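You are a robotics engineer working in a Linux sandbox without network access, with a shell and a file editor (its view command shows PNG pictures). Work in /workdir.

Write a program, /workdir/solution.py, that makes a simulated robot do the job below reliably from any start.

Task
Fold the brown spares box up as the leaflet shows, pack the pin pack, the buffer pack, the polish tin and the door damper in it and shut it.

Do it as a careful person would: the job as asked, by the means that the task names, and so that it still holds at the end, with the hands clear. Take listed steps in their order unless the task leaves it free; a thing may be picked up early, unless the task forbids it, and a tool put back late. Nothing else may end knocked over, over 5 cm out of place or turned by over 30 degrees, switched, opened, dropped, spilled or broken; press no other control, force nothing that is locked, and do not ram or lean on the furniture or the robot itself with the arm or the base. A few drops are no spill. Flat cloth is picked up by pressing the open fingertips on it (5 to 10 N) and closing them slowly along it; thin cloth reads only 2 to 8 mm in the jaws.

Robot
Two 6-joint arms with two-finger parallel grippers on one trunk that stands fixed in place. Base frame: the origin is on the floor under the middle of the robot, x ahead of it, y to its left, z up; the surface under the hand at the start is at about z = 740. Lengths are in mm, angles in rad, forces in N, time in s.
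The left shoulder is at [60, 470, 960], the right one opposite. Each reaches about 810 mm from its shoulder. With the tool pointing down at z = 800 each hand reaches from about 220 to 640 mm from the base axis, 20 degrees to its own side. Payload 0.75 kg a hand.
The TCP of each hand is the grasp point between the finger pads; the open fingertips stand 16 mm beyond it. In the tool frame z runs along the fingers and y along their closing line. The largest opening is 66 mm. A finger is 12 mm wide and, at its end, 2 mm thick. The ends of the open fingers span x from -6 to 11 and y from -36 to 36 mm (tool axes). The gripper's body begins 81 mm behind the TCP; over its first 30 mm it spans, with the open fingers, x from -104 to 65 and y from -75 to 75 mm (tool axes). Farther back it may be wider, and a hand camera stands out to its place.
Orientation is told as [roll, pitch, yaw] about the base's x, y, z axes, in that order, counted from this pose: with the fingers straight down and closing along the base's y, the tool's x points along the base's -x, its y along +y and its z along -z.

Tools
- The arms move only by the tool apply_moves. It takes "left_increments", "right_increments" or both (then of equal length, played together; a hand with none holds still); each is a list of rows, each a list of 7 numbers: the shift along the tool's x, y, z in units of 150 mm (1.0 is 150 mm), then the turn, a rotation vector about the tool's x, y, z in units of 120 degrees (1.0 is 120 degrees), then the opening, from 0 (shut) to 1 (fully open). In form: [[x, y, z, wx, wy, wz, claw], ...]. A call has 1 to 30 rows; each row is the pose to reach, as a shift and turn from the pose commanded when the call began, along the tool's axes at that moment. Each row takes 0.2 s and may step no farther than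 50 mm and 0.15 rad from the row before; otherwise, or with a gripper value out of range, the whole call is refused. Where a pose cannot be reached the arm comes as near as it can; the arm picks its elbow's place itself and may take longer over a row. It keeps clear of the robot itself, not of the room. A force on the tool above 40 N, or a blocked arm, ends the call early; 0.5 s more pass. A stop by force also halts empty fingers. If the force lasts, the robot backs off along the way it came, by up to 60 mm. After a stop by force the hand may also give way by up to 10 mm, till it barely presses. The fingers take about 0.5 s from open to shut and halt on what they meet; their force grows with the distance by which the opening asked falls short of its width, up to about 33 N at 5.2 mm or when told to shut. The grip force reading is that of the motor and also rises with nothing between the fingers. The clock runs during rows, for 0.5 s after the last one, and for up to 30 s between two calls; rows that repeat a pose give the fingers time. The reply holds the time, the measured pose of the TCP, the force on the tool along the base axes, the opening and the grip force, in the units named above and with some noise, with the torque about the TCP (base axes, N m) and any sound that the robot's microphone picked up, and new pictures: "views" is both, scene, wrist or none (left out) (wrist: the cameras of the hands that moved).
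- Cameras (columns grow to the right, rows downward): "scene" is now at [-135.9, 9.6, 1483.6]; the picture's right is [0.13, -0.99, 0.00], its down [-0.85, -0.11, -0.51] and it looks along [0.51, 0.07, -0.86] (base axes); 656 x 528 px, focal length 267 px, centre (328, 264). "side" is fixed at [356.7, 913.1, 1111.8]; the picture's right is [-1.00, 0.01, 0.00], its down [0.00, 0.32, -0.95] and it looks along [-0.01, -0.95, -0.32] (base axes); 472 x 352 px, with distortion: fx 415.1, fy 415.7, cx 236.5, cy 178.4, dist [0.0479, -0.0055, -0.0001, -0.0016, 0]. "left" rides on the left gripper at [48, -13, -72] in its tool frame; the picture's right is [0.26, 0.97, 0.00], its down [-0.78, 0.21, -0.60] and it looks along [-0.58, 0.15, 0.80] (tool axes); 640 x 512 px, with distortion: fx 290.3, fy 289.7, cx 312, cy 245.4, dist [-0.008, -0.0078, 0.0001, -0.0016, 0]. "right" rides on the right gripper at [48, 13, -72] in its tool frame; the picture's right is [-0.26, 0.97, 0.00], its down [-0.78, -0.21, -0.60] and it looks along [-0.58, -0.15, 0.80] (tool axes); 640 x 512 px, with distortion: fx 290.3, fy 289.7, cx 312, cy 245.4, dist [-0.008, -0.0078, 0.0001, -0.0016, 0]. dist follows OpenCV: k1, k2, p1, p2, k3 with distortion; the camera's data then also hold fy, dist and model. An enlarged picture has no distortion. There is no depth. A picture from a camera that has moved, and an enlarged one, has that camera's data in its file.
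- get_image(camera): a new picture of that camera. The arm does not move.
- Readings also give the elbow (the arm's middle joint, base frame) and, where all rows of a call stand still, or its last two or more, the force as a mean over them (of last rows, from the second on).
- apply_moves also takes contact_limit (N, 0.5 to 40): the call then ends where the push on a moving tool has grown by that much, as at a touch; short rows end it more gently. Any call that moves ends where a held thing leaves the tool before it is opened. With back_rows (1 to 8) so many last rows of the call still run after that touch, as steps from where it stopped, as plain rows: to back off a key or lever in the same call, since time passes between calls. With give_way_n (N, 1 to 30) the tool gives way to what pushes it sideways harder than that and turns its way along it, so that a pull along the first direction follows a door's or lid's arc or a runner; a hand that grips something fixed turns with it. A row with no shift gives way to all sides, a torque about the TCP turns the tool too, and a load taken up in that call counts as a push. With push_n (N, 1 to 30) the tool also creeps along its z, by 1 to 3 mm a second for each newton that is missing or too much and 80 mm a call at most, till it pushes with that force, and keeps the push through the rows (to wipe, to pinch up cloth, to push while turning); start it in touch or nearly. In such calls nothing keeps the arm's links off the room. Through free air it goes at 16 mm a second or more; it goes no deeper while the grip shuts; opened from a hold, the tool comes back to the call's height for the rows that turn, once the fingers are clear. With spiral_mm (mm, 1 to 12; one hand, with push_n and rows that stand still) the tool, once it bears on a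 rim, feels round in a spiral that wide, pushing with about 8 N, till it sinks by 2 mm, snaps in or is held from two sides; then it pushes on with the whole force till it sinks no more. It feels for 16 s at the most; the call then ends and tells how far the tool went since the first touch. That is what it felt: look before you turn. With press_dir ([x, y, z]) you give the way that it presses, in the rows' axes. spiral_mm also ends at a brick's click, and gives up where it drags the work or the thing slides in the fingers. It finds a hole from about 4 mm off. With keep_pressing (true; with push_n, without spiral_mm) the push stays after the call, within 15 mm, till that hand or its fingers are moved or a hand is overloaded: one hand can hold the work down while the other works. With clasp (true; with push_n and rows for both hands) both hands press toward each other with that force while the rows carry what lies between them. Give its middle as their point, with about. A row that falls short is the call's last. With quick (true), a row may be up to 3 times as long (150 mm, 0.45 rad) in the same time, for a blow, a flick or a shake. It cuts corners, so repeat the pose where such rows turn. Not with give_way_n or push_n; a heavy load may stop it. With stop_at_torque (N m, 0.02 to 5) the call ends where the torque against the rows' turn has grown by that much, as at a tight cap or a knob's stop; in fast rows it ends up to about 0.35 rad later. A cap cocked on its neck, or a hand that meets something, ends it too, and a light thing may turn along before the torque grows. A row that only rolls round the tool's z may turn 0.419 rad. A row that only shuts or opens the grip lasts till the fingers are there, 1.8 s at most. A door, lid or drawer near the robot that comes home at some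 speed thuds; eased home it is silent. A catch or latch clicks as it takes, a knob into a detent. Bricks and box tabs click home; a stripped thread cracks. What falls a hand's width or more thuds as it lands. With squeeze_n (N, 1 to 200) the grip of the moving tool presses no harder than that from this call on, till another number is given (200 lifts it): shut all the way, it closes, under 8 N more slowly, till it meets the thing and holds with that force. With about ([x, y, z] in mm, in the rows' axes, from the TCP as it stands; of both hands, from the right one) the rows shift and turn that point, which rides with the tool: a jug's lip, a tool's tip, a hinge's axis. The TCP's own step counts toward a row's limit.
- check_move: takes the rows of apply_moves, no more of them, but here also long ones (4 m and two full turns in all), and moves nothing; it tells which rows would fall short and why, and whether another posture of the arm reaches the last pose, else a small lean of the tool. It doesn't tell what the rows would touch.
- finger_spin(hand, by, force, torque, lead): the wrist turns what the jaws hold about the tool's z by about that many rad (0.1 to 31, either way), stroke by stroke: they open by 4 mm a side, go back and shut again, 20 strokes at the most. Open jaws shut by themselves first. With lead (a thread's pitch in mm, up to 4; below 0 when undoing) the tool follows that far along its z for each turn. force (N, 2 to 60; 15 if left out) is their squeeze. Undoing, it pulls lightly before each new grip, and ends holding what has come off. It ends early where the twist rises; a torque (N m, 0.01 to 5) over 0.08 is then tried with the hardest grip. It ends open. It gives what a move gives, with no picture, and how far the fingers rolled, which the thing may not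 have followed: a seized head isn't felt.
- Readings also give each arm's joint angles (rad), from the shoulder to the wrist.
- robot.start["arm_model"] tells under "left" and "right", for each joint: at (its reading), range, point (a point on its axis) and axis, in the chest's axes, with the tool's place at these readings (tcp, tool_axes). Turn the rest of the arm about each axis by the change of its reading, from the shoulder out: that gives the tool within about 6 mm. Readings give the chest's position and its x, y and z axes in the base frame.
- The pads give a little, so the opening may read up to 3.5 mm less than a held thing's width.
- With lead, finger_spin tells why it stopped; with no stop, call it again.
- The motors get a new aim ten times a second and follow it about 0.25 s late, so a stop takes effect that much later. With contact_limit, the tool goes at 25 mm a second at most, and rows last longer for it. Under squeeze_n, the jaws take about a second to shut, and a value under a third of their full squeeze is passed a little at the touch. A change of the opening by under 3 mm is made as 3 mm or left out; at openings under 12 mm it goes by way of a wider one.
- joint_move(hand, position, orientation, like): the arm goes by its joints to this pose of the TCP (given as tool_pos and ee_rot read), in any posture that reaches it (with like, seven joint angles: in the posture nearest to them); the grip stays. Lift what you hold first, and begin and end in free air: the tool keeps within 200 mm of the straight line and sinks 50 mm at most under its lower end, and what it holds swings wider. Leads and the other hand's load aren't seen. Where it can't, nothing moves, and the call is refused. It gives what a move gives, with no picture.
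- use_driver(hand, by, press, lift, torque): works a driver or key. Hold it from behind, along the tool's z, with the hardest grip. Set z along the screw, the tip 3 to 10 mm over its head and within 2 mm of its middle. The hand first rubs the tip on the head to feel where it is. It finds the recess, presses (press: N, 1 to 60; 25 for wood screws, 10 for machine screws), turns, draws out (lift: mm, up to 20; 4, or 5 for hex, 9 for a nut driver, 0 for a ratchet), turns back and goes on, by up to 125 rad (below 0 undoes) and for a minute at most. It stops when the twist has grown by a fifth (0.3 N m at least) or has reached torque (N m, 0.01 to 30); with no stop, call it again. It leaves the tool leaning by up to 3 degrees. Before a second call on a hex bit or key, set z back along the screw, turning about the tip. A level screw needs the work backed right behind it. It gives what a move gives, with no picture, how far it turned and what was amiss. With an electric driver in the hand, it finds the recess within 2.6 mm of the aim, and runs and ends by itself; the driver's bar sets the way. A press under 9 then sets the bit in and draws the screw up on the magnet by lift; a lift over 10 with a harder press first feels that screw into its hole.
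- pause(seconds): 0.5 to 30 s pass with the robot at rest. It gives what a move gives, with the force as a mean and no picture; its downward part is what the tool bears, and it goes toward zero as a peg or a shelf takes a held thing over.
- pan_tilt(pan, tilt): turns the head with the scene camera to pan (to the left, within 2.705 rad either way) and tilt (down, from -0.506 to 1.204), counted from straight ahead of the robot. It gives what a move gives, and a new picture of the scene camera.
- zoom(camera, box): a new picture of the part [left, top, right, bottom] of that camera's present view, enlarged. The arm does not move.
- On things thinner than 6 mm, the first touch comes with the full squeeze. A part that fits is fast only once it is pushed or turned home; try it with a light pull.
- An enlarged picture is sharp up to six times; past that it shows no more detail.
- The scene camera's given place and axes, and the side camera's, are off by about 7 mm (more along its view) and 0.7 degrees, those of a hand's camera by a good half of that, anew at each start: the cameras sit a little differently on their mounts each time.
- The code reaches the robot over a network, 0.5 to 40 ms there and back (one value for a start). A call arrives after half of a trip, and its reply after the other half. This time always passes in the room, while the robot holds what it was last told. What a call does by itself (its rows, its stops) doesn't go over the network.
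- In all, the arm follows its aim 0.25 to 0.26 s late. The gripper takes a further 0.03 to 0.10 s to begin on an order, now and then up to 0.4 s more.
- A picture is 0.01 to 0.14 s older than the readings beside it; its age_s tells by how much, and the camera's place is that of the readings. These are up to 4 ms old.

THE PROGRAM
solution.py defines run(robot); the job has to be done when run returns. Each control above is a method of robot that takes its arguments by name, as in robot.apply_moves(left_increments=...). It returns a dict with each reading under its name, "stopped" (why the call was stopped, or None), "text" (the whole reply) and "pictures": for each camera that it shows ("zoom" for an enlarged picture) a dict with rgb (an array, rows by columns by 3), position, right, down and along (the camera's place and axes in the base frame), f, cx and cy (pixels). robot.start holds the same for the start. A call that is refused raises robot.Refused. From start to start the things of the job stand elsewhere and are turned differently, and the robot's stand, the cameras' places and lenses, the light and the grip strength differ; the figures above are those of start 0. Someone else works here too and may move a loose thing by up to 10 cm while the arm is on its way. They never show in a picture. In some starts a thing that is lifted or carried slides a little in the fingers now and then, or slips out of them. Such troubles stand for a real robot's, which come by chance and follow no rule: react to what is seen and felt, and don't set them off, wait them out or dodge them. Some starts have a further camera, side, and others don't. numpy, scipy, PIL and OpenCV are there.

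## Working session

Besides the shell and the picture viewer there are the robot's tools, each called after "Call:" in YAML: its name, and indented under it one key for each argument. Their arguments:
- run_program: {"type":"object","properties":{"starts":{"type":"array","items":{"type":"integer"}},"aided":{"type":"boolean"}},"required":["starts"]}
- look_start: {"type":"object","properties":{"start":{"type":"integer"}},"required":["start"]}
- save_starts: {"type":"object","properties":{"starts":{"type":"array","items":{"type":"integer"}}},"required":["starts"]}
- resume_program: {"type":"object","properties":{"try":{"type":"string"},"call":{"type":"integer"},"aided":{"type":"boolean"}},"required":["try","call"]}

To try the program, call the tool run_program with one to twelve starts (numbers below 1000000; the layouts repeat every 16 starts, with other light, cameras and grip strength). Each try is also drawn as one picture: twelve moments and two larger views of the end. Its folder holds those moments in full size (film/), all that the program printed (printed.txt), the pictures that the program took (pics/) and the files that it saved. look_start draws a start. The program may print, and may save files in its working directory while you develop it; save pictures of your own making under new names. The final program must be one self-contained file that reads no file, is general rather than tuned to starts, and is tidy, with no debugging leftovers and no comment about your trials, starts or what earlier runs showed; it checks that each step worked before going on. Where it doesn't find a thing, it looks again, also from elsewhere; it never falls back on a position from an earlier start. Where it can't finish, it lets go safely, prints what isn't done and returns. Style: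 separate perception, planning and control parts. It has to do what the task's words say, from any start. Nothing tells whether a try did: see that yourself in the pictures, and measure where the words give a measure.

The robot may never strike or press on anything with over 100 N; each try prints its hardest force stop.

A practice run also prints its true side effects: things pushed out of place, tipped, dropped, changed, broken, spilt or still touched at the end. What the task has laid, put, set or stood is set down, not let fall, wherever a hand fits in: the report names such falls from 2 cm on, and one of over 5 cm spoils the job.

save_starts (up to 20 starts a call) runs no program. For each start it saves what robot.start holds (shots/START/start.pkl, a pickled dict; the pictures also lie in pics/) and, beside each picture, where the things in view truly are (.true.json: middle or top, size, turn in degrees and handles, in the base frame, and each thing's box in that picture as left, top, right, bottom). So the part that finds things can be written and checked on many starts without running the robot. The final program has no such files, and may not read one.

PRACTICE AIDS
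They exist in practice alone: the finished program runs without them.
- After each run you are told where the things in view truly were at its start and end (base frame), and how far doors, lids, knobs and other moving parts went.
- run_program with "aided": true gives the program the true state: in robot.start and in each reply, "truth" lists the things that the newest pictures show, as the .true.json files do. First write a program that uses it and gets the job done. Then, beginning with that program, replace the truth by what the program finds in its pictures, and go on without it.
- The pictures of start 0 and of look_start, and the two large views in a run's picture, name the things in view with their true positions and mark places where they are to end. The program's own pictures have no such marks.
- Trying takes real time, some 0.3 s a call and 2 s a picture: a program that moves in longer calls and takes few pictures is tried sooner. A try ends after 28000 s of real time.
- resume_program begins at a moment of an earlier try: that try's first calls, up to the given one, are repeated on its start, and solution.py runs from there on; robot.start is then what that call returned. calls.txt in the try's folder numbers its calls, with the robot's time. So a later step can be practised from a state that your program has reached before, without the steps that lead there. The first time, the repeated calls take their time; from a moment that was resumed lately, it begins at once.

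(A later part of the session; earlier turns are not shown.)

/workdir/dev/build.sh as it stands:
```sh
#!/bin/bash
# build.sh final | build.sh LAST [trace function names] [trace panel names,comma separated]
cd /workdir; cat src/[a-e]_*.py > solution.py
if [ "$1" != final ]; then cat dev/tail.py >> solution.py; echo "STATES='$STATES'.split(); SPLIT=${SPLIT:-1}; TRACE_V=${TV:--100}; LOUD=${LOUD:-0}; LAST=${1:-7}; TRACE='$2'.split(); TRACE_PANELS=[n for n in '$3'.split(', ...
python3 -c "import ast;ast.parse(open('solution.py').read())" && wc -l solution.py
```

Call:
resume_program:
  try: "103_start222"
  call: 484
  aided: true

```text
start 222: the program ran to its end; ended at 880 s after 70 calls; force stops 0; side effects: none; picture: runs/107_start222/film.png
truly, at the start (base frame, mm): brown spares box middle [274.0, -219.0, 741.0], turned 171.0 degrees; pin pack middle [258.0, 187.0, 750.0], turned 56.0 degrees; brown spares box inside top [273.0, -221.0, 743.0], turned 171.0 degrees; buffer pack middle [333.0, 53.0, 749.0], turned 57.0 degrees; polish tin middle [379.0, 201.0, 749.0], turned -129.0 degrees; door damper middle [465.0, 9.0, 748.0], turned 137.0 degrees; brown spares box left side middle [394.0, -239.0, 741.0], turned to 0.0 degrees (shut 90.0, open 0.0); brown spares box inner wall middle [299.0, -57.0, 741.0], turned to -0.0 degrees (shut 90.0, open 0.0); brown spares box left back ear middle [377.0, -344.0, 741.0], turned to 0.0 degrees (shut 90.0, open 0.0); brown spares box left front ear middle [411.0, -132.0, 741.0], turned to -0.0 degrees (shut 90.0, open 0.0); brown spares box back wall middle [257.0, -325.0, 741.0], turned to -0.0 degrees (shut 90.0, open 0.0); brown spares box front wall middle [290.0, -113.0, 741.0],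 turned to -0.0 degrees (shut 90.0, open 0.0); brown spares box wall top middle [295.0, -85.0, 741.0], turned to -0.0 degrees (shut 90.0, open 0.0); brown spares box left lid wing middle [351.0, -447.0, 741.0], turned to 0.0 degrees (shut 90.0, open 0.0); brown spares box lid middle [241.0, -426.0, 741.0], turned to 0.0 degrees (shut 90.0, open 0.0); leaflet middle [685.0, -143.0, 873.0], turned -76.0 degrees
truly, at the end (base frame, mm): brown spares box middle [362.0, -53.0, 742.0], turned 179.0 degrees; pin pack middle [292.0, 233.0, 750.0], turned 135.0 degrees; brown spares box inside top [362.0, -54.0, 743.0], turned 179.0 degrees; buffer pack middle [477.0, 218.0, 749.0], turned 149.0 degrees; polish tin middle [379.0, 201.0, 749.0], turned -129.0 degrees; door damper middle [559.0, 267.0, 748.0], turned 158.0 degrees; brown spares box lid flap middle [358.0, -359.0, 742.0], turned to 0.2 degrees (shut 90.0, open 0.0); brown spares box lid middle [359.0, -262.0, 741.0], turned to -0.0 degrees (shut 90.0, open 0.0); brown spares box right lid wing middle [248.0, -264.0, 742.0], turned to 0.1 degrees (shut 90.0, open 0.0); brown spares box left lid wing middle [471.0, -266.0, 742.0], turned to 0.2 degrees (shut 90.0, open 0.0); brown spares box back wall middle [360.0, -160.0, 742.0], turned to -0.0 degrees (shut 90.0, open 0.0); brown spares box right back ear middle [293.0, -126.0, 767.0], turned to 98.1 degrees (shut 90.0, open 0.0); brown spares box left back ear middle [429.0, -132.0, 767.0], turned to 90.1 degrees (shut 90.0, open 0.0)
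truly, parts that move: brown spares box left side turns from 90 (shut) to 0 (open) degrees: 0 at the start, 0 to 89.7 on the way, 89 at the end; brown spares box inner wall turns from 90 (shut) to 0 (open) degrees: -0 at the start, -0 to 109 on the way, 94.9 at the end; brown spares box left back ear turns from 90 (shut) to 0 (open) degrees: 0 at the start, 0 to 90.1 on the way, 90.1 at the end; brown spares box left front ear turns from 90 (shut) to 0 (open) degrees: -0 at the start, -0 to -0 on the way, -0 at the end; brown spares box back wall turns from 90 (shut) to 0 (open) degrees: -0 at the start, -0 to 0.1 on the way, -0 at the end; brown spares box front wall turns from 90 (shut) to 0 (open) degrees: -0 at the start, -0 to 90.5 on the way, 89.5 at the end; brown spares box wall top turns from 90 (shut) to 0 (open) degrees: -0 at the start, -0 to 84.3 on the way, 84.3 at the end; brown spares box left lid wing turns from 90 (shut) to 0 (open) degrees: 0 at the start, 0 to 0.2 on the way, 0.2 at the end
STEP 3 roll the front wall in call 484 t 805
   mark 485
  #496 straddle_:1840 FW 52 top 54 IW 63 | l(-3 -108 47) F(0 0 1) w54 | 361 -52 180
  #501 straddle_:1842 FW 90 top 54 IW 63 | l(0 -69 61) F(3 -7 0) w51 | 361 -51 180
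  #503 roll_inne:1849 FW 89 top 54 IW 63 | l(-1 -68 45) F(4 -7 1) w44 | 361 -52 180
  #505 roll_inne:1849 FW 84 top 62 IW 69 | l(-1 -69 29) F(4 -7 2) w41 | 361 -52 180
  #507 roll_inne:1849 FW 88 top 69 IW 75 | l(-2 -68 18) F(4 -8 2) w38 | 361 -52 180
  #509 roll_inne:1849 FW 87 top 71 IW 78 | l(-2 -70 13) F(-1 0 4) w34 | 361 -52 180
  #511 roll_inne:1849 FW 88 top 73 IW 84 | l(-3 -72 6) F(-1 0 3) w28 | 361 -52 180
  #513 roll_inne:1849 FW 89 top 74 IW 91 | l(-2 -76 4) F(-2 4 -3) w23 | 361 -52 180
  #515 pinch_inn:1859 FW 90 top 70 IW 107 | l(-2 -80 4) F(0 -1 0) w11 | 361 -52 180
   bear 14 FW 90 top 76 IW 104 [ -2 -81   3] [ 2 -3 11]
   bear 14 FW 90 top 76 IW 104 [ -3 -81   3] [ 2 -3 12]
   bear 14 FW 90 top 76 IW 104 [ -3 -81   3] [ 1 -3 11]
   bear 14 FW 90 top 76 IW 104 [ -3 -81   3] [ 1 -3 11]
   bear 14 FW 90 top 76 IW 104 [ -3 -81   3] [ 0  1 15]
   #539 heard: click, click
   bear 16 FW 90 top 84 IW 95 [ -1 -75  55] [-1  0 16]
   #545 see (369,-54,179) err(7,-1,-0) nbe 99 fbe 92
   truth nbe 98 fbe 90 | pol(-4,-256,9) pin(82,-286,10) buf(-102,-275,9) doo(-183,-325,8)
END call 550 t 880 nbe 98 fbe 90 | pol(-4,-256,9) pin(82,-286,10) buf(-102,-275,9) doo(-183,-325,8)
```

```bash
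cd /workdir; rm -rf src_107; cp -r src src_107; dev/build.sh final; nproc; for s in 0 1 2 3 4 5 6 7 8 9 10 11 12 13 14 15; do echo $s; done | timeout 560 xargs -P 4 -I{} sh -c 'python3 dev/dry.py -q {} 2>&1 | tail -2 | cut -c1-110'
```

```text
2112 solution.py
2
0 [348]  | withdraw=9@park:1392 sidefar=-29@crease:1715 sidenear=-21@crease:1715 flap=0@crease:1715 wingfar=-1
2 [352]  | withdraw=9@park:1392 sidefar=-28@crease:1715 sidenear=-21@crease:1715 flap=0@crease:1715 wingfar=-1
1 [372]  | withdraw=9@park:1392 sidefar=-28@crease:1715 sidenear=-21@crease:1715 flap=0@crease:1715 wingfar=-1
3 [376]  | withdraw=9@park:1392 sidefar=-28@crease:1715 sidenear=-21@crease:1715 flap=0@crease:1715 wingfar=-1
4 [352]  | withdraw=9@park:1392 sidefar=-28@crease:1715 sidenear=-21@crease:1715 flap=0@crease:1715 wingfar=-1
7 [340]  | withdraw=9@park:1392 sidefar=-28@crease:1715 sidenear=-21@crease:1715 flap=0@crease:1715 wingfar=-1
6 [364]  | withdraw=9@park:1392 sidefar=-28@crease:1715 sidenear=-21@crease:1715 flap=0@crease:1715 wingfar=-1
5 [364]  | withdraw=9@park:1392 sidefar=-28@crease:1715 sidenear=-21@crease:1715 flap=0@crease:1715 wingfar=-1
8 [391]  | withdraw=2@park:1392 sidefar=-28@crease:1715 sidenear=-21@crease:1723 flap=0@crease:1715 wingfar=-1
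10 [352]  | withdraw=9@park:1392 sidefar=-29@crease:1715 sidenear=-21@crease:1715 flap=0@crease:1715 wingfar=-
9 [376]  | withdraw=9@park:1392 sidefar=-28@crease:1715 sidenear=-21@crease:1715 flap=0@crease:1715 wingfar=-1
11 [340]  | withdraw=9@park:1392 sidefar=-28@crease:1715 sidenear=-21@crease:1715 flap=0@crease:1715 wingfar=-
12 [394]  | withdraw=9@park:1392 sidefar=-28@crease:1715 sidenear=-21@crease:1715 flap=0@crease:1715 wingfar=-
13 [352]  | withdraw=9@park:1392 sidefar=-29@crease:1715 sidenear=-21@crease:1715 flap=0@crease:1715 wingfar=-
14 [379]  | withdraw=9@park:1392 sidefar=-28@crease:1715 sidenear=-21@crease:1715 flap=0@crease:1715 wingfar=-
15 [388]  | withdraw=9@park:1392 sidefar=-29@crease:1715 sidenear=-21@crease:1715 flap=0@crease:1715 wingfar=-
```

```bash
cd /workdir && dev/build.sh
```

```text
2242 solution.py
```

Call:
run_program:
  starts: [224,225,226,227,228,229,230,232,233,236,237,238]
  aided: false

```text
start 224: the program ran to its end; ended at 1248 s after 731 calls; force stops 0; side effects: none; picture: runs/108_start224/film.png
truly, at the start (base frame, mm): brown spares box middle [424.0, -42.0, 741.0], turned -151.0 degrees; pin pack middle [620.0, 323.0, 750.0], turned -163.0 degrees; brown spares box inside top [425.0, -44.0, 743.0], turned -151.0 degrees; buffer pack middle [471.0, 300.0, 749.0], turned -161.0 degrees; polish tin middle [359.0, 349.0, 749.0], turned -180.0 degrees; door damper middle [298.0, 216.0, 748.0], turned -108.0 degrees; brown spares box right side middle [317.0, -101.0, 741.0], turned to 0.0 degrees (shut 90.0, open 0.0); brown spares box right front ear middle [265.0, -7.0, 741.0], turned to -0.0 degrees (shut 90.0, open 0.0); brown spares box front wall middle [373.0, 52.0, 741.0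], turned to -0.0 degrees (shut 90.0, open 0.0); brown spares box right back ear middle [368.0, -195.0, 741.0], turned to 0.0 degrees (shut 90.0, open 0.0); brown spares box wall top middle [359.0, 77.0, 741.0], turned to -0.0 degrees (shut 90.0, open 0.0); brown spares box back wall middle [476.0, -136.0, 741.0], turned to -0.0 degrees (shut 90.0, open 0.0); brown spares box inner wall middle [345.0, 102.0, 741.0], turned to -0.0 degrees (shut 90.0, open 0.0); brown spares box left side middle [531.0, 16.0, 741.0], turned to 0.0 degrees (shut 90.0, open 0.0); brown spares box left front ear middle [480.0, 111.0, 741.0], turned to -0.0 degrees (shut 90.0, open 0.0); brown spares box left back ear middle [582.0, -77.0, 741.0], turned to 0.0 degrees (shut 90.0, open 0.0)
truly, at the end (base frame, mm): brown spares box middle [384.0, 48.0, 741.0], turned -179.0 degrees; pin pack middle [422.0, 69.0, 753.0], turned -90.0 degrees; brown spares box inside top [384.0, 46.0, 743.0], turned -179.0 degrees; buffer pack middle [348.0, 70.0, 752.0], turned -89.0 degrees; polish tin middle [423.0, 9.0, 752.0], turned -78.0 degrees; door damper middle [347.0, 10.0, 751.0], turned -179.0 degrees; brown spares box wall top middle [383.0, 126.0, 793.0], turned to 82.2 degrees (shut 90.0, open 0.0); brown spares box front wall middle [383.0, 130.0, 767.0], turned to 89.5 degrees (shut 90.0, open 0.0); brown spares box inner wall middle [383.0, 122.0, 768.0], turned to 96.9 degrees (shut 90.0, open 0.0); brown spares box lid flap middle [383.0, 118.0, 765.0], turned to 85.3 degrees (shut 90.0, open 0.0); brown spares box left front ear middle [450.0, 127.0, 767.0], turned to 89.6 degrees (shut 90.0, open 0.0)
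truly, parts that move: brown spares box right side turns from 90 (shut) to 0 (open) degrees: 0 at the start, 0 to 156 on the way, 90 at the end; brown spares box right front ear turns from 90 (shut) to 0 (open) degrees: -0 at the start, -62.6 to 148.7 on the way, 89.6 at the end; brown spares box front wall turns from 90 (shut) to 0 (open) degrees: -0 at the start, -0 to 90.5 on the way, 89.5 at the end; brown spares box right back ear turns from 90 (shut) to 0 (open) degrees: 0 at the start, -62.6 to 156.7 on the way, 89.7 at the end; brown spares box wall top turns from 90 (shut) to 0 (open) degrees: -0 at the start, -0.1 to 98.2 on the way, 82.2 at the end; brown spares box back wall turns from 90 (shut) to 0 (open) degrees: -0 at the start, -0.3 to 90.5 on the way, 87.7 at the end; brown spares box inner wall turns from 90 (shut) to 0 (open) degrees: -0 at the start, -1.5 to 109.7 on the way, 96.9 at the end; brown spares box left side turns from 90 (shut) to 0 (open) degrees: 0 at the start, 0 to 157.1 on the way, 90 at the end
   #428 inspect polish tin [294.4 399.9 749.5] L [1. 0. 0.] T [0. 0. 1.] flat | truth None None None
   #428 TROUBLE the fingers missed the polish tin @ carry:1580 take_hold:1598
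END call 731 t 1248

start 225: the program ran to its end; ended at 1634 s after 995 calls; force stops 0; side effects: none; picture: runs/108_start225/film.png
truly, at the start (base frame, mm): brown spares box middle [428.0, -180.0, 741.0], turned 144.0 degrees; pin pack middle [264.0, 53.0, 750.0], turned 93.0 degrees; brown spares box inside top [427.0, -182.0, 743.0], turned 144.0 degrees; buffer pack middle [455.0, 206.0, 749.0], turned -80.0 degrees; polish tin middle [558.0, 123.0, 749.0], turned 39.0 degrees; door damper middle [317.0, 166.0, 748.0], turned -116.0 degrees; brown spares box right side middle [330.0, -108.0, 741.0], turned to 0.0 degrees (shut 90.0, open 0.0); brown spares box right back ear middle [267.0, -195.0, 741.0], turned to 0.0 degrees (shut 90.0, open 0.0); brown spares box right front ear middle [393.0, -22.0, 741.0], turned to -0.0 degrees (shut 90.0, open 0.0); brown spares box back wall middle [365.0, -267.0, 741.0], turned to -0.0 degrees (shut 90.0, open 0.0); brown spares box front wall middle [492.0, -94.0, 741.0], turned to -0.0 degrees (shut 90.0, open 0.0); brown spares box wall top middle [509.0, -70.0, 741.0], turned to -0.0 degrees (shut 90.0, open 0.0); brown spares box right lid wing middle [213.0, -286.0, 741.0], turned to 0.0 degrees (shut 90.0, open 0.0); brown spares box inner wall middle [525.0, -47.0, 741.0], turned to -0.0 degrees (shut 90.0, open 0.0); brown spares box lid middle [305.0, -349.0, 741.0], turned to 0.0 degrees (shut 90.0, open 0.0); brown spares box left side middle [527.0, -252.0, 741.0], turned to 0.0 degrees (shut 90.0, open 0.0)
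truly, at the end (base frame, mm): brown spares box middle [374.0, 50.0, 741.0], turned 180.0 degrees; pin pack middle [412.0, 70.0, 753.0], turned 90.0 degrees; brown spares box inside top [374.0, 48.0, 743.0], turned 180.0 degrees; buffer pack middle [337.0, 74.0, 752.0], turned -91.0 degrees; polish tin middle [412.0, 11.0, 752.0], turned 162.0 degrees; door damper middle [353.0, 11.0, 751.0], turned 0.0 degrees; brown spares box wall top middle [374.0, 129.0, 793.0], turned to 86.4 degrees (shut 90.0, open 0.0); brown spares box front wall middle [374.0, 132.0, 767.0], turned to 89.4 degrees (shut 90.0, open 0.0); brown spares box right front ear middle [307.0, 129.0, 767.0], turned to 89.6 degrees (shut 90.0, open 0.0); brown spares box inner wall middle [374.0, 125.0, 768.0], turned to 92.8 degrees (shut 90.0, open 0.0); brown spares box lid flap middle [374.0, 120.0, 766.0], turned to 85.4 degrees (shut 90.0, open 0.0); brown spares box left front ear middle [442.0, 129.0, 767.0], turned to 89.6 degrees (shut 90.0, open 0.0)
truly, parts that move: brown spares box right side turns from 90 (shut) to 0 (open) degrees: 0 at the start, 0 to 153.7 on the way, 90 at the end; brown spares box right back ear turns from 90 (shut) to 0 (open) degrees: 0 at the start, -54.8 to 161.8 on the way, 90.2 at the end; brown spares box right front ear turns from 90 (shut) to 0 (open) degrees: -0 at the start, -54.8 to 148.4 on the way, 89.6 at the end; brown spares box back wall turns from 90 (shut) to 0 (open) degrees: -0 at the start, -0.2 to 90.5 on the way, 87.8 at the end; brown spares box front wall turns from 90 (shut) to 0 (open) degrees: -0 at the start, -0 to 90.5 on the way, 89.4 at the end; brown spares box wall top turns from 90 (shut) to 0 (open) degrees: -0 at the start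, -0.1 to 98.3 on the way, 86.4 at the end; brown spares box right lid wing turns from 90 (shut) to 0 (open) degrees: 0 at the start, 0 to 172 on the way, 101.8 at the end; brown spares box inner wall turns from 90 (shut) to 0 (open) degrees: -0 at the start, -1.6 to 109.6 on the way, 92.8 at the end
   #652 TROUBLE the polish tin has moved @ carry:1576
END call 995 t 1634

start 226: the program ran to its end; ended at 1223 s after 694 calls; force stops 0; side effects: none; picture: runs/108_start226/film.png
truly, at the start (base frame, mm): brown spares box middle [350.0, -142.0, 741.0], turned 154.0 degrees; pin pack middle [330.0, 299.0, 750.0], turned -95.0 degrees; brown spares box inside top [349.0, -143.0, 743.0], turned 154.0 degrees; buffer pack middle [385.0, 211.0, 749.0], turned 172.0 degrees; polish tin middle [567.0, 201.0, 749.0], turned -142.0 degrees; door damper middle [501.0, 110.0, 748.0], turned -82.0 degrees; brown spares box front wall middle [397.0, -45.0, 741.0], turned to -0.0 degrees (shut 90.0, open 0.0); brown spares box wall top middle [410.0, -20.0, 741.0], turned to -0.0 degrees (shut 90.0, open 0.0); brown spares box right front ear middle [288.0, 9.0, 741.0], turned to -0.0 degrees (shut 90.0, open 0.0); brown spares box inner wall middle [422.0, 6.0, 741.0], turned to -0.0 degrees (shut 90.0, open 0.0); brown spares box right side middle [240.0, -88.0, 741.0], turned to 0.0 degrees (shut 90.0, open 0.0); brown spares box left front ear middle [507.0, -99.0, 741.0], turned to -0.0 degrees (shut 90.0, open 0.0); brown spares box left side middle [459.0, -196.0, 741.0], turned to 0.0 degrees (shut 90.0, open 0.0); brown spares box back wall middle [302.0, -238.0, 741.0], turned to -0.0 degrees (shut 90.0, open 0.0); brown spares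 box right back ear middle [193.0, -184.0, 741.0], turned to 0.0 degrees (shut 90.0, open 0.0); brown spares box left back ear middle [412.0, -291.0, 741.0], turned to 0.0 degrees (shut 90.0, open 0.0)
truly, at the end (base frame, mm): brown spares box middle [384.0, 48.0, 741.0], turned 180.0 degrees; pin pack middle [423.0, 69.0, 753.0], turned -90.0 degrees; brown spares box inside top [384.0, 46.0, 743.0], turned 180.0 degrees; buffer pack middle [348.0, 70.0, 752.0], turned 90.0 degrees; polish tin middle [421.0, 7.0, 752.0], turned -22.0 degrees; door damper middle [362.0, 12.0, 751.0], turned 0.0 degrees; brown spares box wall top middle [384.0, 127.0, 793.0], turned to 82.0 degrees (shut 90.0, open 0.0); brown spares box right front ear middle [317.0, 127.0, 767.0], turned to 89.6 degrees (shut 90.0, open 0.0); brown spares box front wall middle [384.0, 130.0, 767.0], turned to 89.5 degrees (shut 90.0, open 0.0); brown spares box inner wall middle [384.0, 123.0, 768.0], turned to 97.2 degrees (shut 90.0, open 0.0); brown spares box lid flap middle [384.0, 118.0, 766.0], turned to 85.6 degrees (shut 90.0, open 0.0); brown spares box left front ear middle [451.0, 126.0, 767.0], turned to 89.6 degrees (shut 90.0, open 0.0)
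truly, parts that move: brown spares box front wall turns from 90 (shut) to 0 (open) degrees: -0 at the start, -0 to 90.5 on the way, 89.5 at the end; brown spares box wall top turns from 90 (shut) to 0 (open) degrees: -0 at the start, -0.1 to 97.6 on the way, 82 at the end; brown spares box right front ear turns from 90 (shut) to 0 (open) degrees: -0 at the start, -64.5 to 147.9 on the way, 89.6 at the end; brown spares box inner wall turns from 90 (shut) to 0 (open) degrees: -0 at the start, -1.5 to 109.4 on the way, 97.2 at the end; brown spares box right side turns from 90 (shut) to 0 (open) degrees: 0 at the start, 0 to 156.6 on the way, 89.9 at the end; brown spares box left front ear turns from 90 (shut) to 0 (open) degrees: -0 at the start, -64.2 to 148.1 on the way, 89.6 at the end; brown spares box left side turns from 90 (shut) to 0 (open) degrees: 0 at the start, 0 to 156.6 on the way, 89.9 at the end; brown spares box back wall turns from 90 (shut) to 0 (open) degrees: -0 at the start, -0.6 to 90.6 on the way, 87.7 at the end
END call 694 t 1223

start 227: the program ran to its end; ended at 1309 s after 777 calls; force stops 0; side effects: none; picture: runs/108_start227/film.png
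truly, at the start (base frame, mm): brown spares box middle [438.0, -248.0, 741.0], turned 162.0 degrees; pin pack middle [305.0, 23.0, 750.0], turned 34.0 degrees; brown spares box inside top [437.0, -249.0, 743.0], turned 162.0 degrees; buffer pack middle [573.0, 131.0, 749.0], turned -164.0 degrees; polish tin middle [444.0, 21.0, 749.0], turned 174.0 degrees; door damper middle [626.0, -145.0, 748.0], turned -61.0 degrees; brown spares box back wall middle [404.0, -350.0, 741.0], turned to -0.0 degrees (shut 90.0, open 0.0); brown spares box left side middle [554.0, -286.0, 741.0], turned to 0.0 degrees (shut 90.0, open 0.0); brown spares box right side middle [322.0, -209.0, 741.0], turned to 0.0 degrees (shut 90.0, open 0.0); brown spares box front wall middle [472.0, -146.0, 741.0], turned to -0.0 degrees (shut 90.0, open 0.0); brown spares box left back ear middle [520.0, -388.0, 741.0], turned to 0.0 degrees (shut 90.0, open 0.0); brown spares box right back ear middle [289.0, -311.0, 741.0], turned to 0.0 degrees (shut 90.0, open 0.0); brown spares box wall top middle [481.0, -119.0, 741.0], turned to -0.0 degrees (shut 90.0, open 0.0); brown spares box left front ear middle [588.0, -184.0, 741.0], turned to -0.0 degrees (shut 90.0, open 0.0); brown spares box lid middle [372.0, -446.0, 741.0], turned to 0.0 degrees (shut 90.0, open 0.0); brown spares box right front ear middle [356.0, -107.0, 741.0], turned to -0.0 degrees (shut 90.0, open 0.0)
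truly, at the end (base frame, mm): brown spares box middle [387.0, 49.0, 741.0], turned -180.0 degrees; pin pack middle [426.0, 71.0, 753.0], turned 90.0 degrees; brown spares box inside top [387.0, 47.0, 743.0], turned -180.0 degrees; buffer pack middle [349.0, 72.0, 752.0], turned -91.0 degrees; polish tin middle [429.0, 8.0, 752.0], turned -57.0 degrees; door damper middle [348.0, 9.0, 751.0], turned 179.0 degrees; brown spares box wall top middle [387.0, 128.0, 793.0], turned to 83.2 degrees (shut 90.0, open 0.0); brown spares box right front ear middle [320.0, 127.0, 767.0], turned to 89.6 degrees (shut 90.0, open 0.0); brown spares box front wall middle [387.0, 131.0, 767.0], turned to 89.5 degrees (shut 90.0, open 0.0); brown spares box inner wall middle [387.0, 124.0, 768.0], turned to 95.9 degrees (shut 90.0, open 0.0); brown spares box lid flap middle [387.0, 119.0, 765.0], turned to 85.3 degrees (shut 90.0, open 0.0); brown spares box left front ear middle [454.0, 128.0, 767.0], turned to 89.6 degrees (shut 90.0, open 0.0)
truly, parts that move: brown spares box back wall turns from 90 (shut) to 0 (open) degrees: -0 at the start, -0.3 to 90.5 on the way, 87.7 at the end; brown spares box left side turns from 90 (shut) to 0 (open) degrees: 0 at the start, 0 to 158 on the way, 90 at the end; brown spares box right side turns from 90 (shut) to 0 (open) degrees: 0 at the start, 0 to 156 on the way, 90 at the end; brown spares box front wall turns from 90 (shut) to 0 (open) degrees: -0 at the start, -0 to 90.5 on the way, 89.5 at the end; brown spares box left back ear turns from 90 (shut) to 0 (open) degrees: 0 at the start, -68.5 to 159 on the way, 89.7 at the end; brown spares box right back ear turns from 90 (shut) to 0 (open) degrees: 0 at the start, -62.6 to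 157.8 on the way, 89.6 at the end; brown spares box wall top turns from 90 (shut) to 0 (open) degrees: -0 at the start, -0.1 to 97.8 on the way, 83.2 at the end; brown spares box left front ear turns from 90 (shut) to 0 (open) degrees: -0 at the start, -68.6 to 146.3 on the way, 89.6 at the end
END call 777 t 1309

start 228: the program ran to its end; ended at 1220 s after 710 calls; force stops 0; side effects: none; picture: runs/108_start228/film.png
truly, at the start (base frame, mm): brown spares box middle [395.0, -44.0, 741.0], turned 160.0 degrees; pin pack middle [475.0, 360.0, 750.0], turned 58.0 degrees; brown spares box inside top [394.0, -46.0, 743.0], turned 160.0 degrees; buffer pack middle [547.0, 159.0, 749.0], turned 21.0 degrees; polish tin middle [581.0, 347.0, 749.0], turned -162.0 degrees; door damper middle [348.0, 187.0, 748.0], turned -25.0 degrees; brown spares box right side middle [280.0, -2.0, 741.0], turned to 0.0 degrees (shut 90.0, open 0.0); brown spares box front wall middle [432.0, 56.0, 741.0], turned to -0.0 degrees (shut 90.0, open 0.0); brown spares box right front ear middle [317.0, 99.0, 741.0], turned to -0.0 degrees (shut 90.0, open 0.0); brown spares box back wall middle [357.0, -145.0, 741.0], turned to -0.0 degrees (shut 90.0, open 0.0); brown spares box wall top middle [442.0, 83.0, 741.0], turned to -0.0 degrees (shut 90.0, open 0.0); brown spares box right back ear middle [243.0, -102.0, 741.0], turned to 0.0 degrees (shut 90.0, open 0.0); brown spares box inner wall middle [451.0, 110.0, 741.0], turned to -0.0 degrees (shut 90.0, open 0.0); brown spares box left side middle [509.0, -87.0, 741.0], turned to 0.0 degrees (shut 90.0, open 0.0); brown spares box left front ear middle [546.0, 14.0, 741.0], turned to -0.0 degrees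 (shut 90.0, open 0.0); brown spares box left back ear middle [472.0, -187.0, 741.0], turned to 0.0 degrees (shut 90.0, open 0.0)
truly, at the end (base frame, mm): brown spares box middle [383.0, 47.0, 741.0], turned 179.0 degrees; pin pack middle [424.0, 68.0, 753.0], turned 88.0 degrees; brown spares box inside top [383.0, 45.0, 743.0], turned 179.0 degrees; buffer pack middle [351.0, 71.0, 752.0], turned 89.0 degrees; polish tin middle [423.0, 5.0, 752.0], turned 123.0 degrees; door damper middle [357.0, 11.0, 751.0], turned -1.0 degrees; brown spares box wall top middle [385.0, 125.0, 793.0], turned to 82.2 degrees (shut 90.0, open 0.0); brown spares box right front ear middle [318.0, 127.0, 767.0], turned to 89.6 degrees (shut 90.0, open 0.0); brown spares box front wall middle [385.0, 128.0, 767.0], turned to 89.5 degrees (shut 90.0, open 0.0); brown spares box inner wall middle [385.0, 121.0, 768.0], turned to 96.9 degrees (shut 90.0, open 0.0); brown spares box lid flap middle [385.0, 117.0, 765.0], turned to 85.2 degrees (shut 90.0, open 0.0); brown spares box left front ear middle [452.0, 123.0, 767.0], turned to 89.6 degrees (shut 90.0, open 0.0)
truly, parts that move: brown spares box right side turns from 90 (shut) to 0 (open) degrees: 0 at the start, 0 to 157.8 on the way, 89.9 at the end; brown spares box front wall turns from 90 (shut) to 0 (open) degrees: -0 at the start, -0 to 90.5 on the way, 89.5 at the end; brown spares box right front ear turns from 90 (shut) to 0 (open) degrees: -0 at the start, -68.3 to 147.5 on the way, 89.6 at the end; brown spares box back wall turns from 90 (shut) to 0 (open) degrees: -0 at the start, -0.2 to 90.6 on the way, 87.7 at the end; brown spares box wall top turns from 90 (shut) to 0 (open) degrees: -0 at the start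, -0.1 to 97.7 on the way, 82.2 at the end; brown spares box right back ear turns from 90 (shut) to 0 (open) degrees: 0 at the start, -68.3 to 162.4 on the way, 89.7 at the end; brown spares box inner wall turns from 90 (shut) to 0 (open) degrees: -0 at the start, -1.5 to 109.5 on the way, 96.9 at the end; brown spares box left side turns from 90 (shut) to 0 (open) degrees: 0 at the start, 0 to 158.6 on the way, 89.9 at the end
END call 710 t 1220

start 229: the program ran to its end; ended at 1266 s after 773 calls; force stops 0; side effects: none; picture: runs/108_start229/film.png
truly, at the start (base frame, mm): brown spares box middle [416.0, -169.0, 741.0], turned -162.0 degrees; pin pack middle [567.0, 215.0, 750.0], turned -64.0 degrees; brown spares box inside top [416.0, -171.0, 743.0], turned -162.0 degrees; buffer pack middle [430.0, 109.0, 749.0], turned -111.0 degrees; polish tin middle [561.0, 129.0, 749.0], turned -4.0 degrees; door damper middle [598.0, 32.0, 748.0], turned -105.0 degrees; brown spares box right side middle [299.0, -206.0, 741.0], turned to 0.0 degrees (shut 90.0, open 0.0); brown spares box front wall middle [383.0, -67.0, 741.0], turned to -0.0 degrees (shut 90.0, open 0.0); brown spares box back wall middle [448.0, -271.0, 741.0], turned to -0.0 degrees (shut 90.0, open 0.0); brown spares box wall top middle [374.0, -39.0, 741.0], turned to -0.0 degrees (shut 90.0, open 0.0); brown spares box right front ear middle [267.0, -104.0, 741.0], turned to -0.0 degrees (shut 90.0, open 0.0); brown spares box right back ear middle [332.0, -308.0, 741.0], turned to 0.0 degrees (shut 90.0, open 0.0); brown spares box left side middle [532.0, -132.0, 741.0], turned to 0.0 degrees (shut 90.0, open 0.0); brown spares box inner wall middle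 [366.0, -12.0, 741.0], turned to -0.0 degrees (shut 90.0, open 0.0); brown spares box left front ear middle [499.0, -30.0, 741.0], turned to -0.0 degrees (shut 90.0, open 0.0); brown spares box left back ear middle [564.0, -234.0, 741.0], turned to 0.0 degrees (shut 90.0, open 0.0)
truly, at the end (base frame, mm): brown spares box middle [388.0, 47.0, 741.0], turned 179.0 degrees; pin pack middle [427.0, 70.0, 753.0], turned -92.0 degrees; brown spares box inside top [388.0, 45.0, 743.0], turned 179.0 degrees; buffer pack middle [353.0, 74.0, 752.0], turned -92.0 degrees; polish tin middle [427.0, 2.0, 752.0], turned -62.0 degrees; door damper middle [367.0, 11.0, 751.0], turned -1.0 degrees; brown spares box wall top middle [390.0, 125.0, 793.0], turned to 82.5 degrees (shut 90.0, open 0.0); brown spares box right front ear middle [323.0, 127.0, 767.0], turned to 89.6 degrees (shut 90.0, open 0.0); brown spares box front wall middle [390.0, 129.0, 767.0], turned to 89.5 degrees (shut 90.0, open 0.0); brown spares box inner wall middle [390.0, 122.0, 768.0], turned to 96.7 degrees (shut 90.0, open 0.0); brown spares box lid flap middle [390.0, 117.0, 766.0], turned to 85.5 degrees (shut 90.0, open 0.0); brown spares box left front ear middle [457.0, 124.0, 767.0], turned to 89.6 degrees (shut 90.0, open 0.0)
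truly, parts that move: brown spares box right side turns from 90 (shut) to 0 (open) degrees: 0 at the start, 0 to 158.3 on the way, 90.5 at the end; brown spares box front wall turns from 90 (shut) to 0 (open) degrees: -0 at the start, -0 to 90.5 on the way, 89.5 at the end; brown spares box back wall turns from 90 (shut) to 0 (open) degrees: -0 at the start, -0.9 to 90.5 on the way, 87.7 at the end; brown spares box wall top turns from 90 (shut) to 0 (open) degrees: -0 at the start, -0.1 to 98.2 on the way, 82.5 at the end; brown spares box right front ear turns from 90 (shut) to 0 (open) degrees: -0 at the start, -70.2 to 150.4 on the way, 89.6 at the end; brown spares box right back ear turns from 90 (shut) to 0 (open) degrees: 0 at the start, -70.1 to 159.7 on the way, 89.8 at the end; brown spares box left side turns from 90 (shut) to 0 (open) degrees: 0 at the start, 0 to 158 on the way, 90 at the end; brown spares box inner wall turns from 90 (shut) to 0 (open) degrees: -0 at the start, -1.4 to 108.7 on the way, 96.7 at the end
END call 773 t 1266

start 230: the program ran to its end; ended at 1292 s after 744 calls; force stops 0; side effects: none; picture: runs/108_start230/film.png
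truly, at the start (base frame, mm): brown spares box middle [442.0, -177.0, 741.0], turned -175.0 degrees; pin pack middle [330.0, 127.0, 750.0], turned -34.0 degrees; brown spares box inside top [442.0, -179.0, 743.0], turned -175.0 degrees; buffer pack middle [370.0, 229.0, 749.0], turned -3.0 degrees; polish tin middle [556.0, 228.0, 749.0], turned -139.0 degrees; door damper middle [444.0, 97.0, 748.0], turned -21.0 degrees; brown spares box right front ear middle [311.0, -80.0, 741.0], turned to -0.0 degrees (shut 90.0, open 0.0); brown spares box right side middle [320.0, -188.0, 741.0], turned to 0.0 degrees (shut 90.0, open 0.0); brown spares box front wall middle [433.0, -70.0, 741.0], turned to -0.0 degrees (shut 90.0, open 0.0); brown spares box wall top middle [431.0, -42.0, 741.0], turned to -0.0 degrees (shut 90.0, open 0.0); brown spares box inner wall middle [428.0, -13.0, 741.0], turned to -0.0 degrees (shut 90.0, open 0.0); brown spares box right back ear middle [330.0, -294.0, 741.0], turned to 0.0 degrees (shut 90.0, open 0.0); brown spares box back wall middle [451.0, -284.0, 741.0], turned to -0.0 degrees (shut 90.0, open 0.0); brown spares box left front ear middle [555.0, -60.0, 741.0], turned to -0.0 degrees (shut 90.0, open 0.0); brown spares box left side middle [564.0, -167.0, 741.0], turned to 0.0 degrees (shut 90.0, open 0.0); brown spares box right lid wing middle [349.0, -398.0, 741.0], turned to 0.0 degrees (shut 90.0, open 0.0)
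truly, at the end (base frame, mm): brown spares box middle [384.0, 51.0, 741.0], turned 180.0 degrees; pin pack middle [423.0, 71.0, 753.0], turned -90.0 degrees; brown spares box inside top [384.0, 49.0, 743.0], turned 180.0 degrees; buffer pack middle [350.0, 75.0, 752.0], turned 89.0 degrees; polish tin middle [424.0, 6.0, 752.0], turned -19.0 degrees; door damper middle [366.0, 16.0, 751.0], turned -1.0 degrees; brown spares box wall top middle [385.0, 130.0, 793.0], turned to 83.4 degrees (shut 90.0, open 0.0); brown spares box right front ear middle [318.0, 130.0, 767.0], turned to 89.6 degrees (shut 90.0, open 0.0); brown spares box front wall middle [385.0, 133.0, 767.0], turned to 89.5 degrees (shut 90.0, open 0.0); brown spares box inner wall middle [385.0, 126.0, 768.0], turned to 95.7 degrees (shut 90.0, open 0.0); brown spares box lid flap middle [385.0, 121.0, 766.0], turned to 85.7 degrees (shut 90.0, open 0.0); brown spares box left front ear middle [452.0, 129.0, 767.0], turned to 89.6 degrees (shut 90.0, open 0.0)
truly, parts that move: brown spares box right front ear turns from 90 (shut) to 0 (open) degrees: -0 at the start, -69.7 to 149.3 on the way, 89.6 at the end; brown spares box right side turns from 90 (shut) to 0 (open) degrees: 0 at the start, 0 to 158.2 on the way, 90 at the end; brown spares box front wall turns from 90 (shut) to 0 (open) degrees: -0 at the start, -0 to 90.5 on the way, 89.5 at the end; brown spares box wall top turns from 90 (shut) to 0 (open) degrees: -0 at the start, -0.1 to 98 on the way, 83.4 at the end; brown spares box inner wall turns from 90 (shut) to 0 (open) degrees: -0 at the start, -1.5 to 109 on the way, 95.7 at the end; brown spares box right back ear turns from 90 (shut) to 0 (open) degrees: 0 at the start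, -69.7 to 158.5 on the way, 89.8 at the end; brown spares box back wall turns from 90 (shut) to 0 (open) degrees: -0 at the start, -0.4 to 90.6 on the way, 87.7 at the end; brown spares box left front ear turns from 90 (shut) to 0 (open) degrees: -0 at the start, -77 to 145.3 on the way, 89.6 at the end
END call 744 t 1292

start 232: the program ran to its end; ended at 1006 s after 562 calls; force stops 1, the hardest at 40 N; side effects: none; picture: runs/108_start232/film.png
truly, at the start (base frame, mm): brown spares box middle [430.0, -203.0, 741.0], turned -177.0 degrees; pin pack middle [457.0, 81.0, 750.0], turned 163.0 degrees; brown spares box inside top [430.0, -205.0, 743.0], turned -177.0 degrees; buffer pack middle [469.0, 182.0, 749.0], turned -78.0 degrees; polish tin middle [637.0, -112.0, 749.0], turned 63.0 degrees; door damper middle [536.0, 138.0, 748.0], turned 78.0 degrees; brown spares box right side middle [308.0, -210.0, 741.0], turned to 0.0 degrees (shut 90.0, open 0.0); brown spares box right back ear middle [314.0, -316.0, 741.0], turned to 0.0 degrees (shut 90.0, open 0.0); brown spares box right front ear middle [302.0, -102.0, 741.0], turned to -0.0 degrees (shut 90.0, open 0.0); brown spares box front wall middle [424.0, -96.0, 741.0], turned to -0.0 degrees (shut 90.0, open 0.0); brown spares box back wall middle [436.0, -310.0, 741.0], turned to -0.0 degrees (shut 90.0, open 0.0); brown spares box wall top middle [423.0, -67.0, 741.0], turned to -0.0 degrees (shut 90.0, open 0.0); brown spares box inner wall middle [421.0, -39.0, 741.0], turned to -0.0 degrees (shut 90.0, open 0.0); brown spares box left side middle [552.0, -196.0, 741.0], turned to 0.0 degrees (shut 90.0, open 0.0); brown spares box left back ear middle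 [558.0, -303.0, 741.0], turned to 0.0 degrees (shut 90.0, open 0.0); brown spares box left front ear middle [546.0, -89.0, 741.0], turned to -0.0 degrees (shut 90.0, open 0.0)
truly, at the end (base frame, mm): brown spares box middle [416.0, -54.0, 742.0], turned 180.0 degrees; pin pack middle [375.0, 214.0, 750.0], turned 141.0 degrees; brown spares box inside top [416.0, -56.0, 743.0], turned 180.0 degrees; buffer pack middle [454.0, 268.0, 749.0], turned -27.0 degrees; polish tin middle [637.0, -112.0, 749.0], turned 63.0 degrees; door damper middle [549.0, 219.0, 748.0], turned 153.0 degrees; brown spares box lid flap middle [414.0, -361.0, 742.0], turned to 0.0 degrees (shut 90.0, open 0.0); brown spares box right lid wing middle [303.0, -266.0, 742.0], turned to 0.1 degrees (shut 90.0, open 0.0); brown spares box lid middle [415.0, -264.0, 741.0], turned to 0.0 degrees (shut 90.0, open 0.0); brown spares box left lid wing middle [527.0, -267.0, 742.0], turned to 0.1 degrees (shut 90.0, open 0.0); brown spares box back wall middle [416.0, -162.0, 741.0], turned to -0.0 degrees (shut 90.0, open 0.0); brown spares box right back ear middle [348.0, -131.0, 767.0], turned to 92.3 degrees (shut 90.0, open 0.0); brown spares box left back ear middle [484.0, -132.0, 767.0], turned to 92.1 degrees (shut 90.0, open 0.0)
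truly, parts that move: brown spares box right side turns from 90 (shut) to 0 (open) degrees: 0 at the start, 0 to 154.5 on the way, 90 at the end; brown spares box right back ear turns from 90 (shut) to 0 (open) degrees: 0 at the start, -57.8 to 158.5 on the way, 92.3 at the end; brown spares box right front ear turns from 90 (shut) to 0 (open) degrees: -0 at the start, -57.8 to 148.5 on the way, 89.6 at the end; brown spares box front wall turns from 90 (shut) to 0 (open) degrees: -0 at the start, -0 to 90.6 on the way, 89.5 at the end; brown spares box back wall turns from 90 (shut) to 0 (open) degrees: -0 at the start, -0.3 to 0.9 on the way, -0 at the end; brown spares box wall top turns from 90 (shut) to 0 (open) degrees: -0 at the start, -0.1 to 98.4 on the way, 84.2 at the end; brown spares box inner wall turns from 90 (shut) to 0 (open) degrees: -0 at the start, -1.6 to 109.4 on the way, 95 at the end; brown spares box left side turns from 90 (shut) to 0 (open) degrees: 0 at the start, 0 to 146.9 on the way, 89 at the end
   #438 TROUBLE stopped in row 1 (right hand): the force on the tool passed its limit at 40 N (the reading @ roll_front_wall:1819 _crease:2219
FAILED 3 stopped in row 1 (right hand): the force on the tool passed its limit at 40 N (the readings are from after the stop); the commanded pose is now the measured one

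start 233: the program ran to its end; ended at 1269 s after 753 calls; force stops 0; side effects: none; picture: runs/108_start233/film.png
truly, at the start (base frame, mm): brown spares box middle [332.0, -210.0, 741.0], turned 175.0 degrees; pin pack middle [388.0, 84.0, 750.0], turned 62.0 degrees; brown spares box inside top [332.0, -212.0, 743.0], turned 175.0 degrees; buffer pack middle [498.0, 112.0, 749.0], turned -82.0 degrees; polish tin middle [290.0, 58.0, 749.0], turned 53.0 degrees; door damper middle [589.0, 139.0, 748.0], turned -64.0 degrees; brown spares box inner wall middle [345.0, -46.0, 741.0], turned to -0.0 degrees (shut 90.0, open 0.0); brown spares box left side middle [454.0, -220.0, 741.0], turned to 0.0 degrees (shut 90.0, open 0.0); brown spares box wall top middle [343.0, -75.0, 741.0], turned to -0.0 degrees (shut 90.0, open 0.0); brown spares box front wall middle [341.0, -103.0, 741.0], turned to -0.0 degrees (shut 90.0, open 0.0); brown spares box back wall middle [323.0, -317.0, 741.0], turned to -0.0 degrees (shut 90.0, open 0.0); brown spares box left front ear middle [462.0, -113.0, 741.0], turned to -0.0 degrees (shut 90.0, open 0.0); brown spares box left back ear middle [445.0, -327.0, 741.0], turned to 0.0 degrees (shut 90.0, open 0.0); brown spares box right side middle [210.0, -200.0, 741.0], turned to 0.0 degrees (shut 90.0, open 0.0); brown spares box right back ear middle [202.0, -307.0, 741.0], turned to 0.0 degrees (shut 90.0, open 0.0); brown spares box right front ear middle [219.0, -93.0, 741.0], turned to -0.0 degrees (shut 90.0, open 0.0)
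truly, at the end (base frame, mm): brown spares box middle [385.0, 52.0, 741.0], turned -179.0 degrees; pin pack middle [422.0, 71.0, 753.0], turned 91.0 degrees; brown spares box inside top [385.0, 50.0, 743.0], turned -179.0 degrees; buffer pack middle [348.0, 73.0, 752.0], turned -88.0 degrees; polish tin middle [422.0, 8.0, 752.0], turned -160.0 degrees; door damper middle [363.0, 14.0, 751.0], turned 1.0 degrees; brown spares box wall top middle [384.0, 130.0, 793.0], turned to 81.2 degrees (shut 90.0, open 0.0); brown spares box right front ear middle [317.0, 129.0, 767.0], turned to 89.6 degrees (shut 90.0, open 0.0); brown spares box front wall middle [384.0, 133.0, 767.0], turned to 89.5 degrees (shut 90.0, open 0.0); brown spares box inner wall middle [384.0, 126.0, 768.0], turned to 97.9 degrees (shut 90.0, open 0.0); brown spares box lid flap middle [384.0, 122.0, 767.0], turned to 85.7 degrees (shut 90.0, open 0.0); brown spares box left front ear middle [451.0, 131.0, 767.0], turned to 89.6 degrees (shut 90.0, open 0.0)
truly, parts that move: brown spares box inner wall turns from 90 (shut) to 0 (open) degrees: -0 at the start, -1.6 to 109.7 on the way, 97.9 at the end; brown spares box left side turns from 90 (shut) to 0 (open) degrees: 0 at the start, 0 to 152.8 on the way, 90.2 at the end; brown spares box wall top turns from 90 (shut) to 0 (open) degrees: -0 at the start, -0.1 to 98 on the way, 81.2 at the end; brown spares box front wall turns from 90 (shut) to 0 (open) degrees: -0 at the start, -0 to 90.6 on the way, 89.5 at the end; brown spares box back wall turns from 90 (shut) to 0 (open) degrees: -0 at the start, -0.3 to 90.6 on the way, 87.7 at the end; brown spares box left front ear turns from 90 (shut) to 0 (open) degrees: -0 at the start,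 -51.1 to 145.9 on the way, 89.6 at the end; brown spares box left back ear turns from 90 (shut) to 0 (open) degrees: 0 at the start, -51.1 to 159 on the way, 89.6 at the end; brown spares box right side turns from 90 (shut) to 0 (open) degrees: 0 at the start, 0 to 152.3 on the way, 89.9 at the end
END call 753 t 1269

start 236: the program ran to its end; ended at 1497 s after 899 calls; force stops 0; side effects: none; picture: runs/108_start236/film.png
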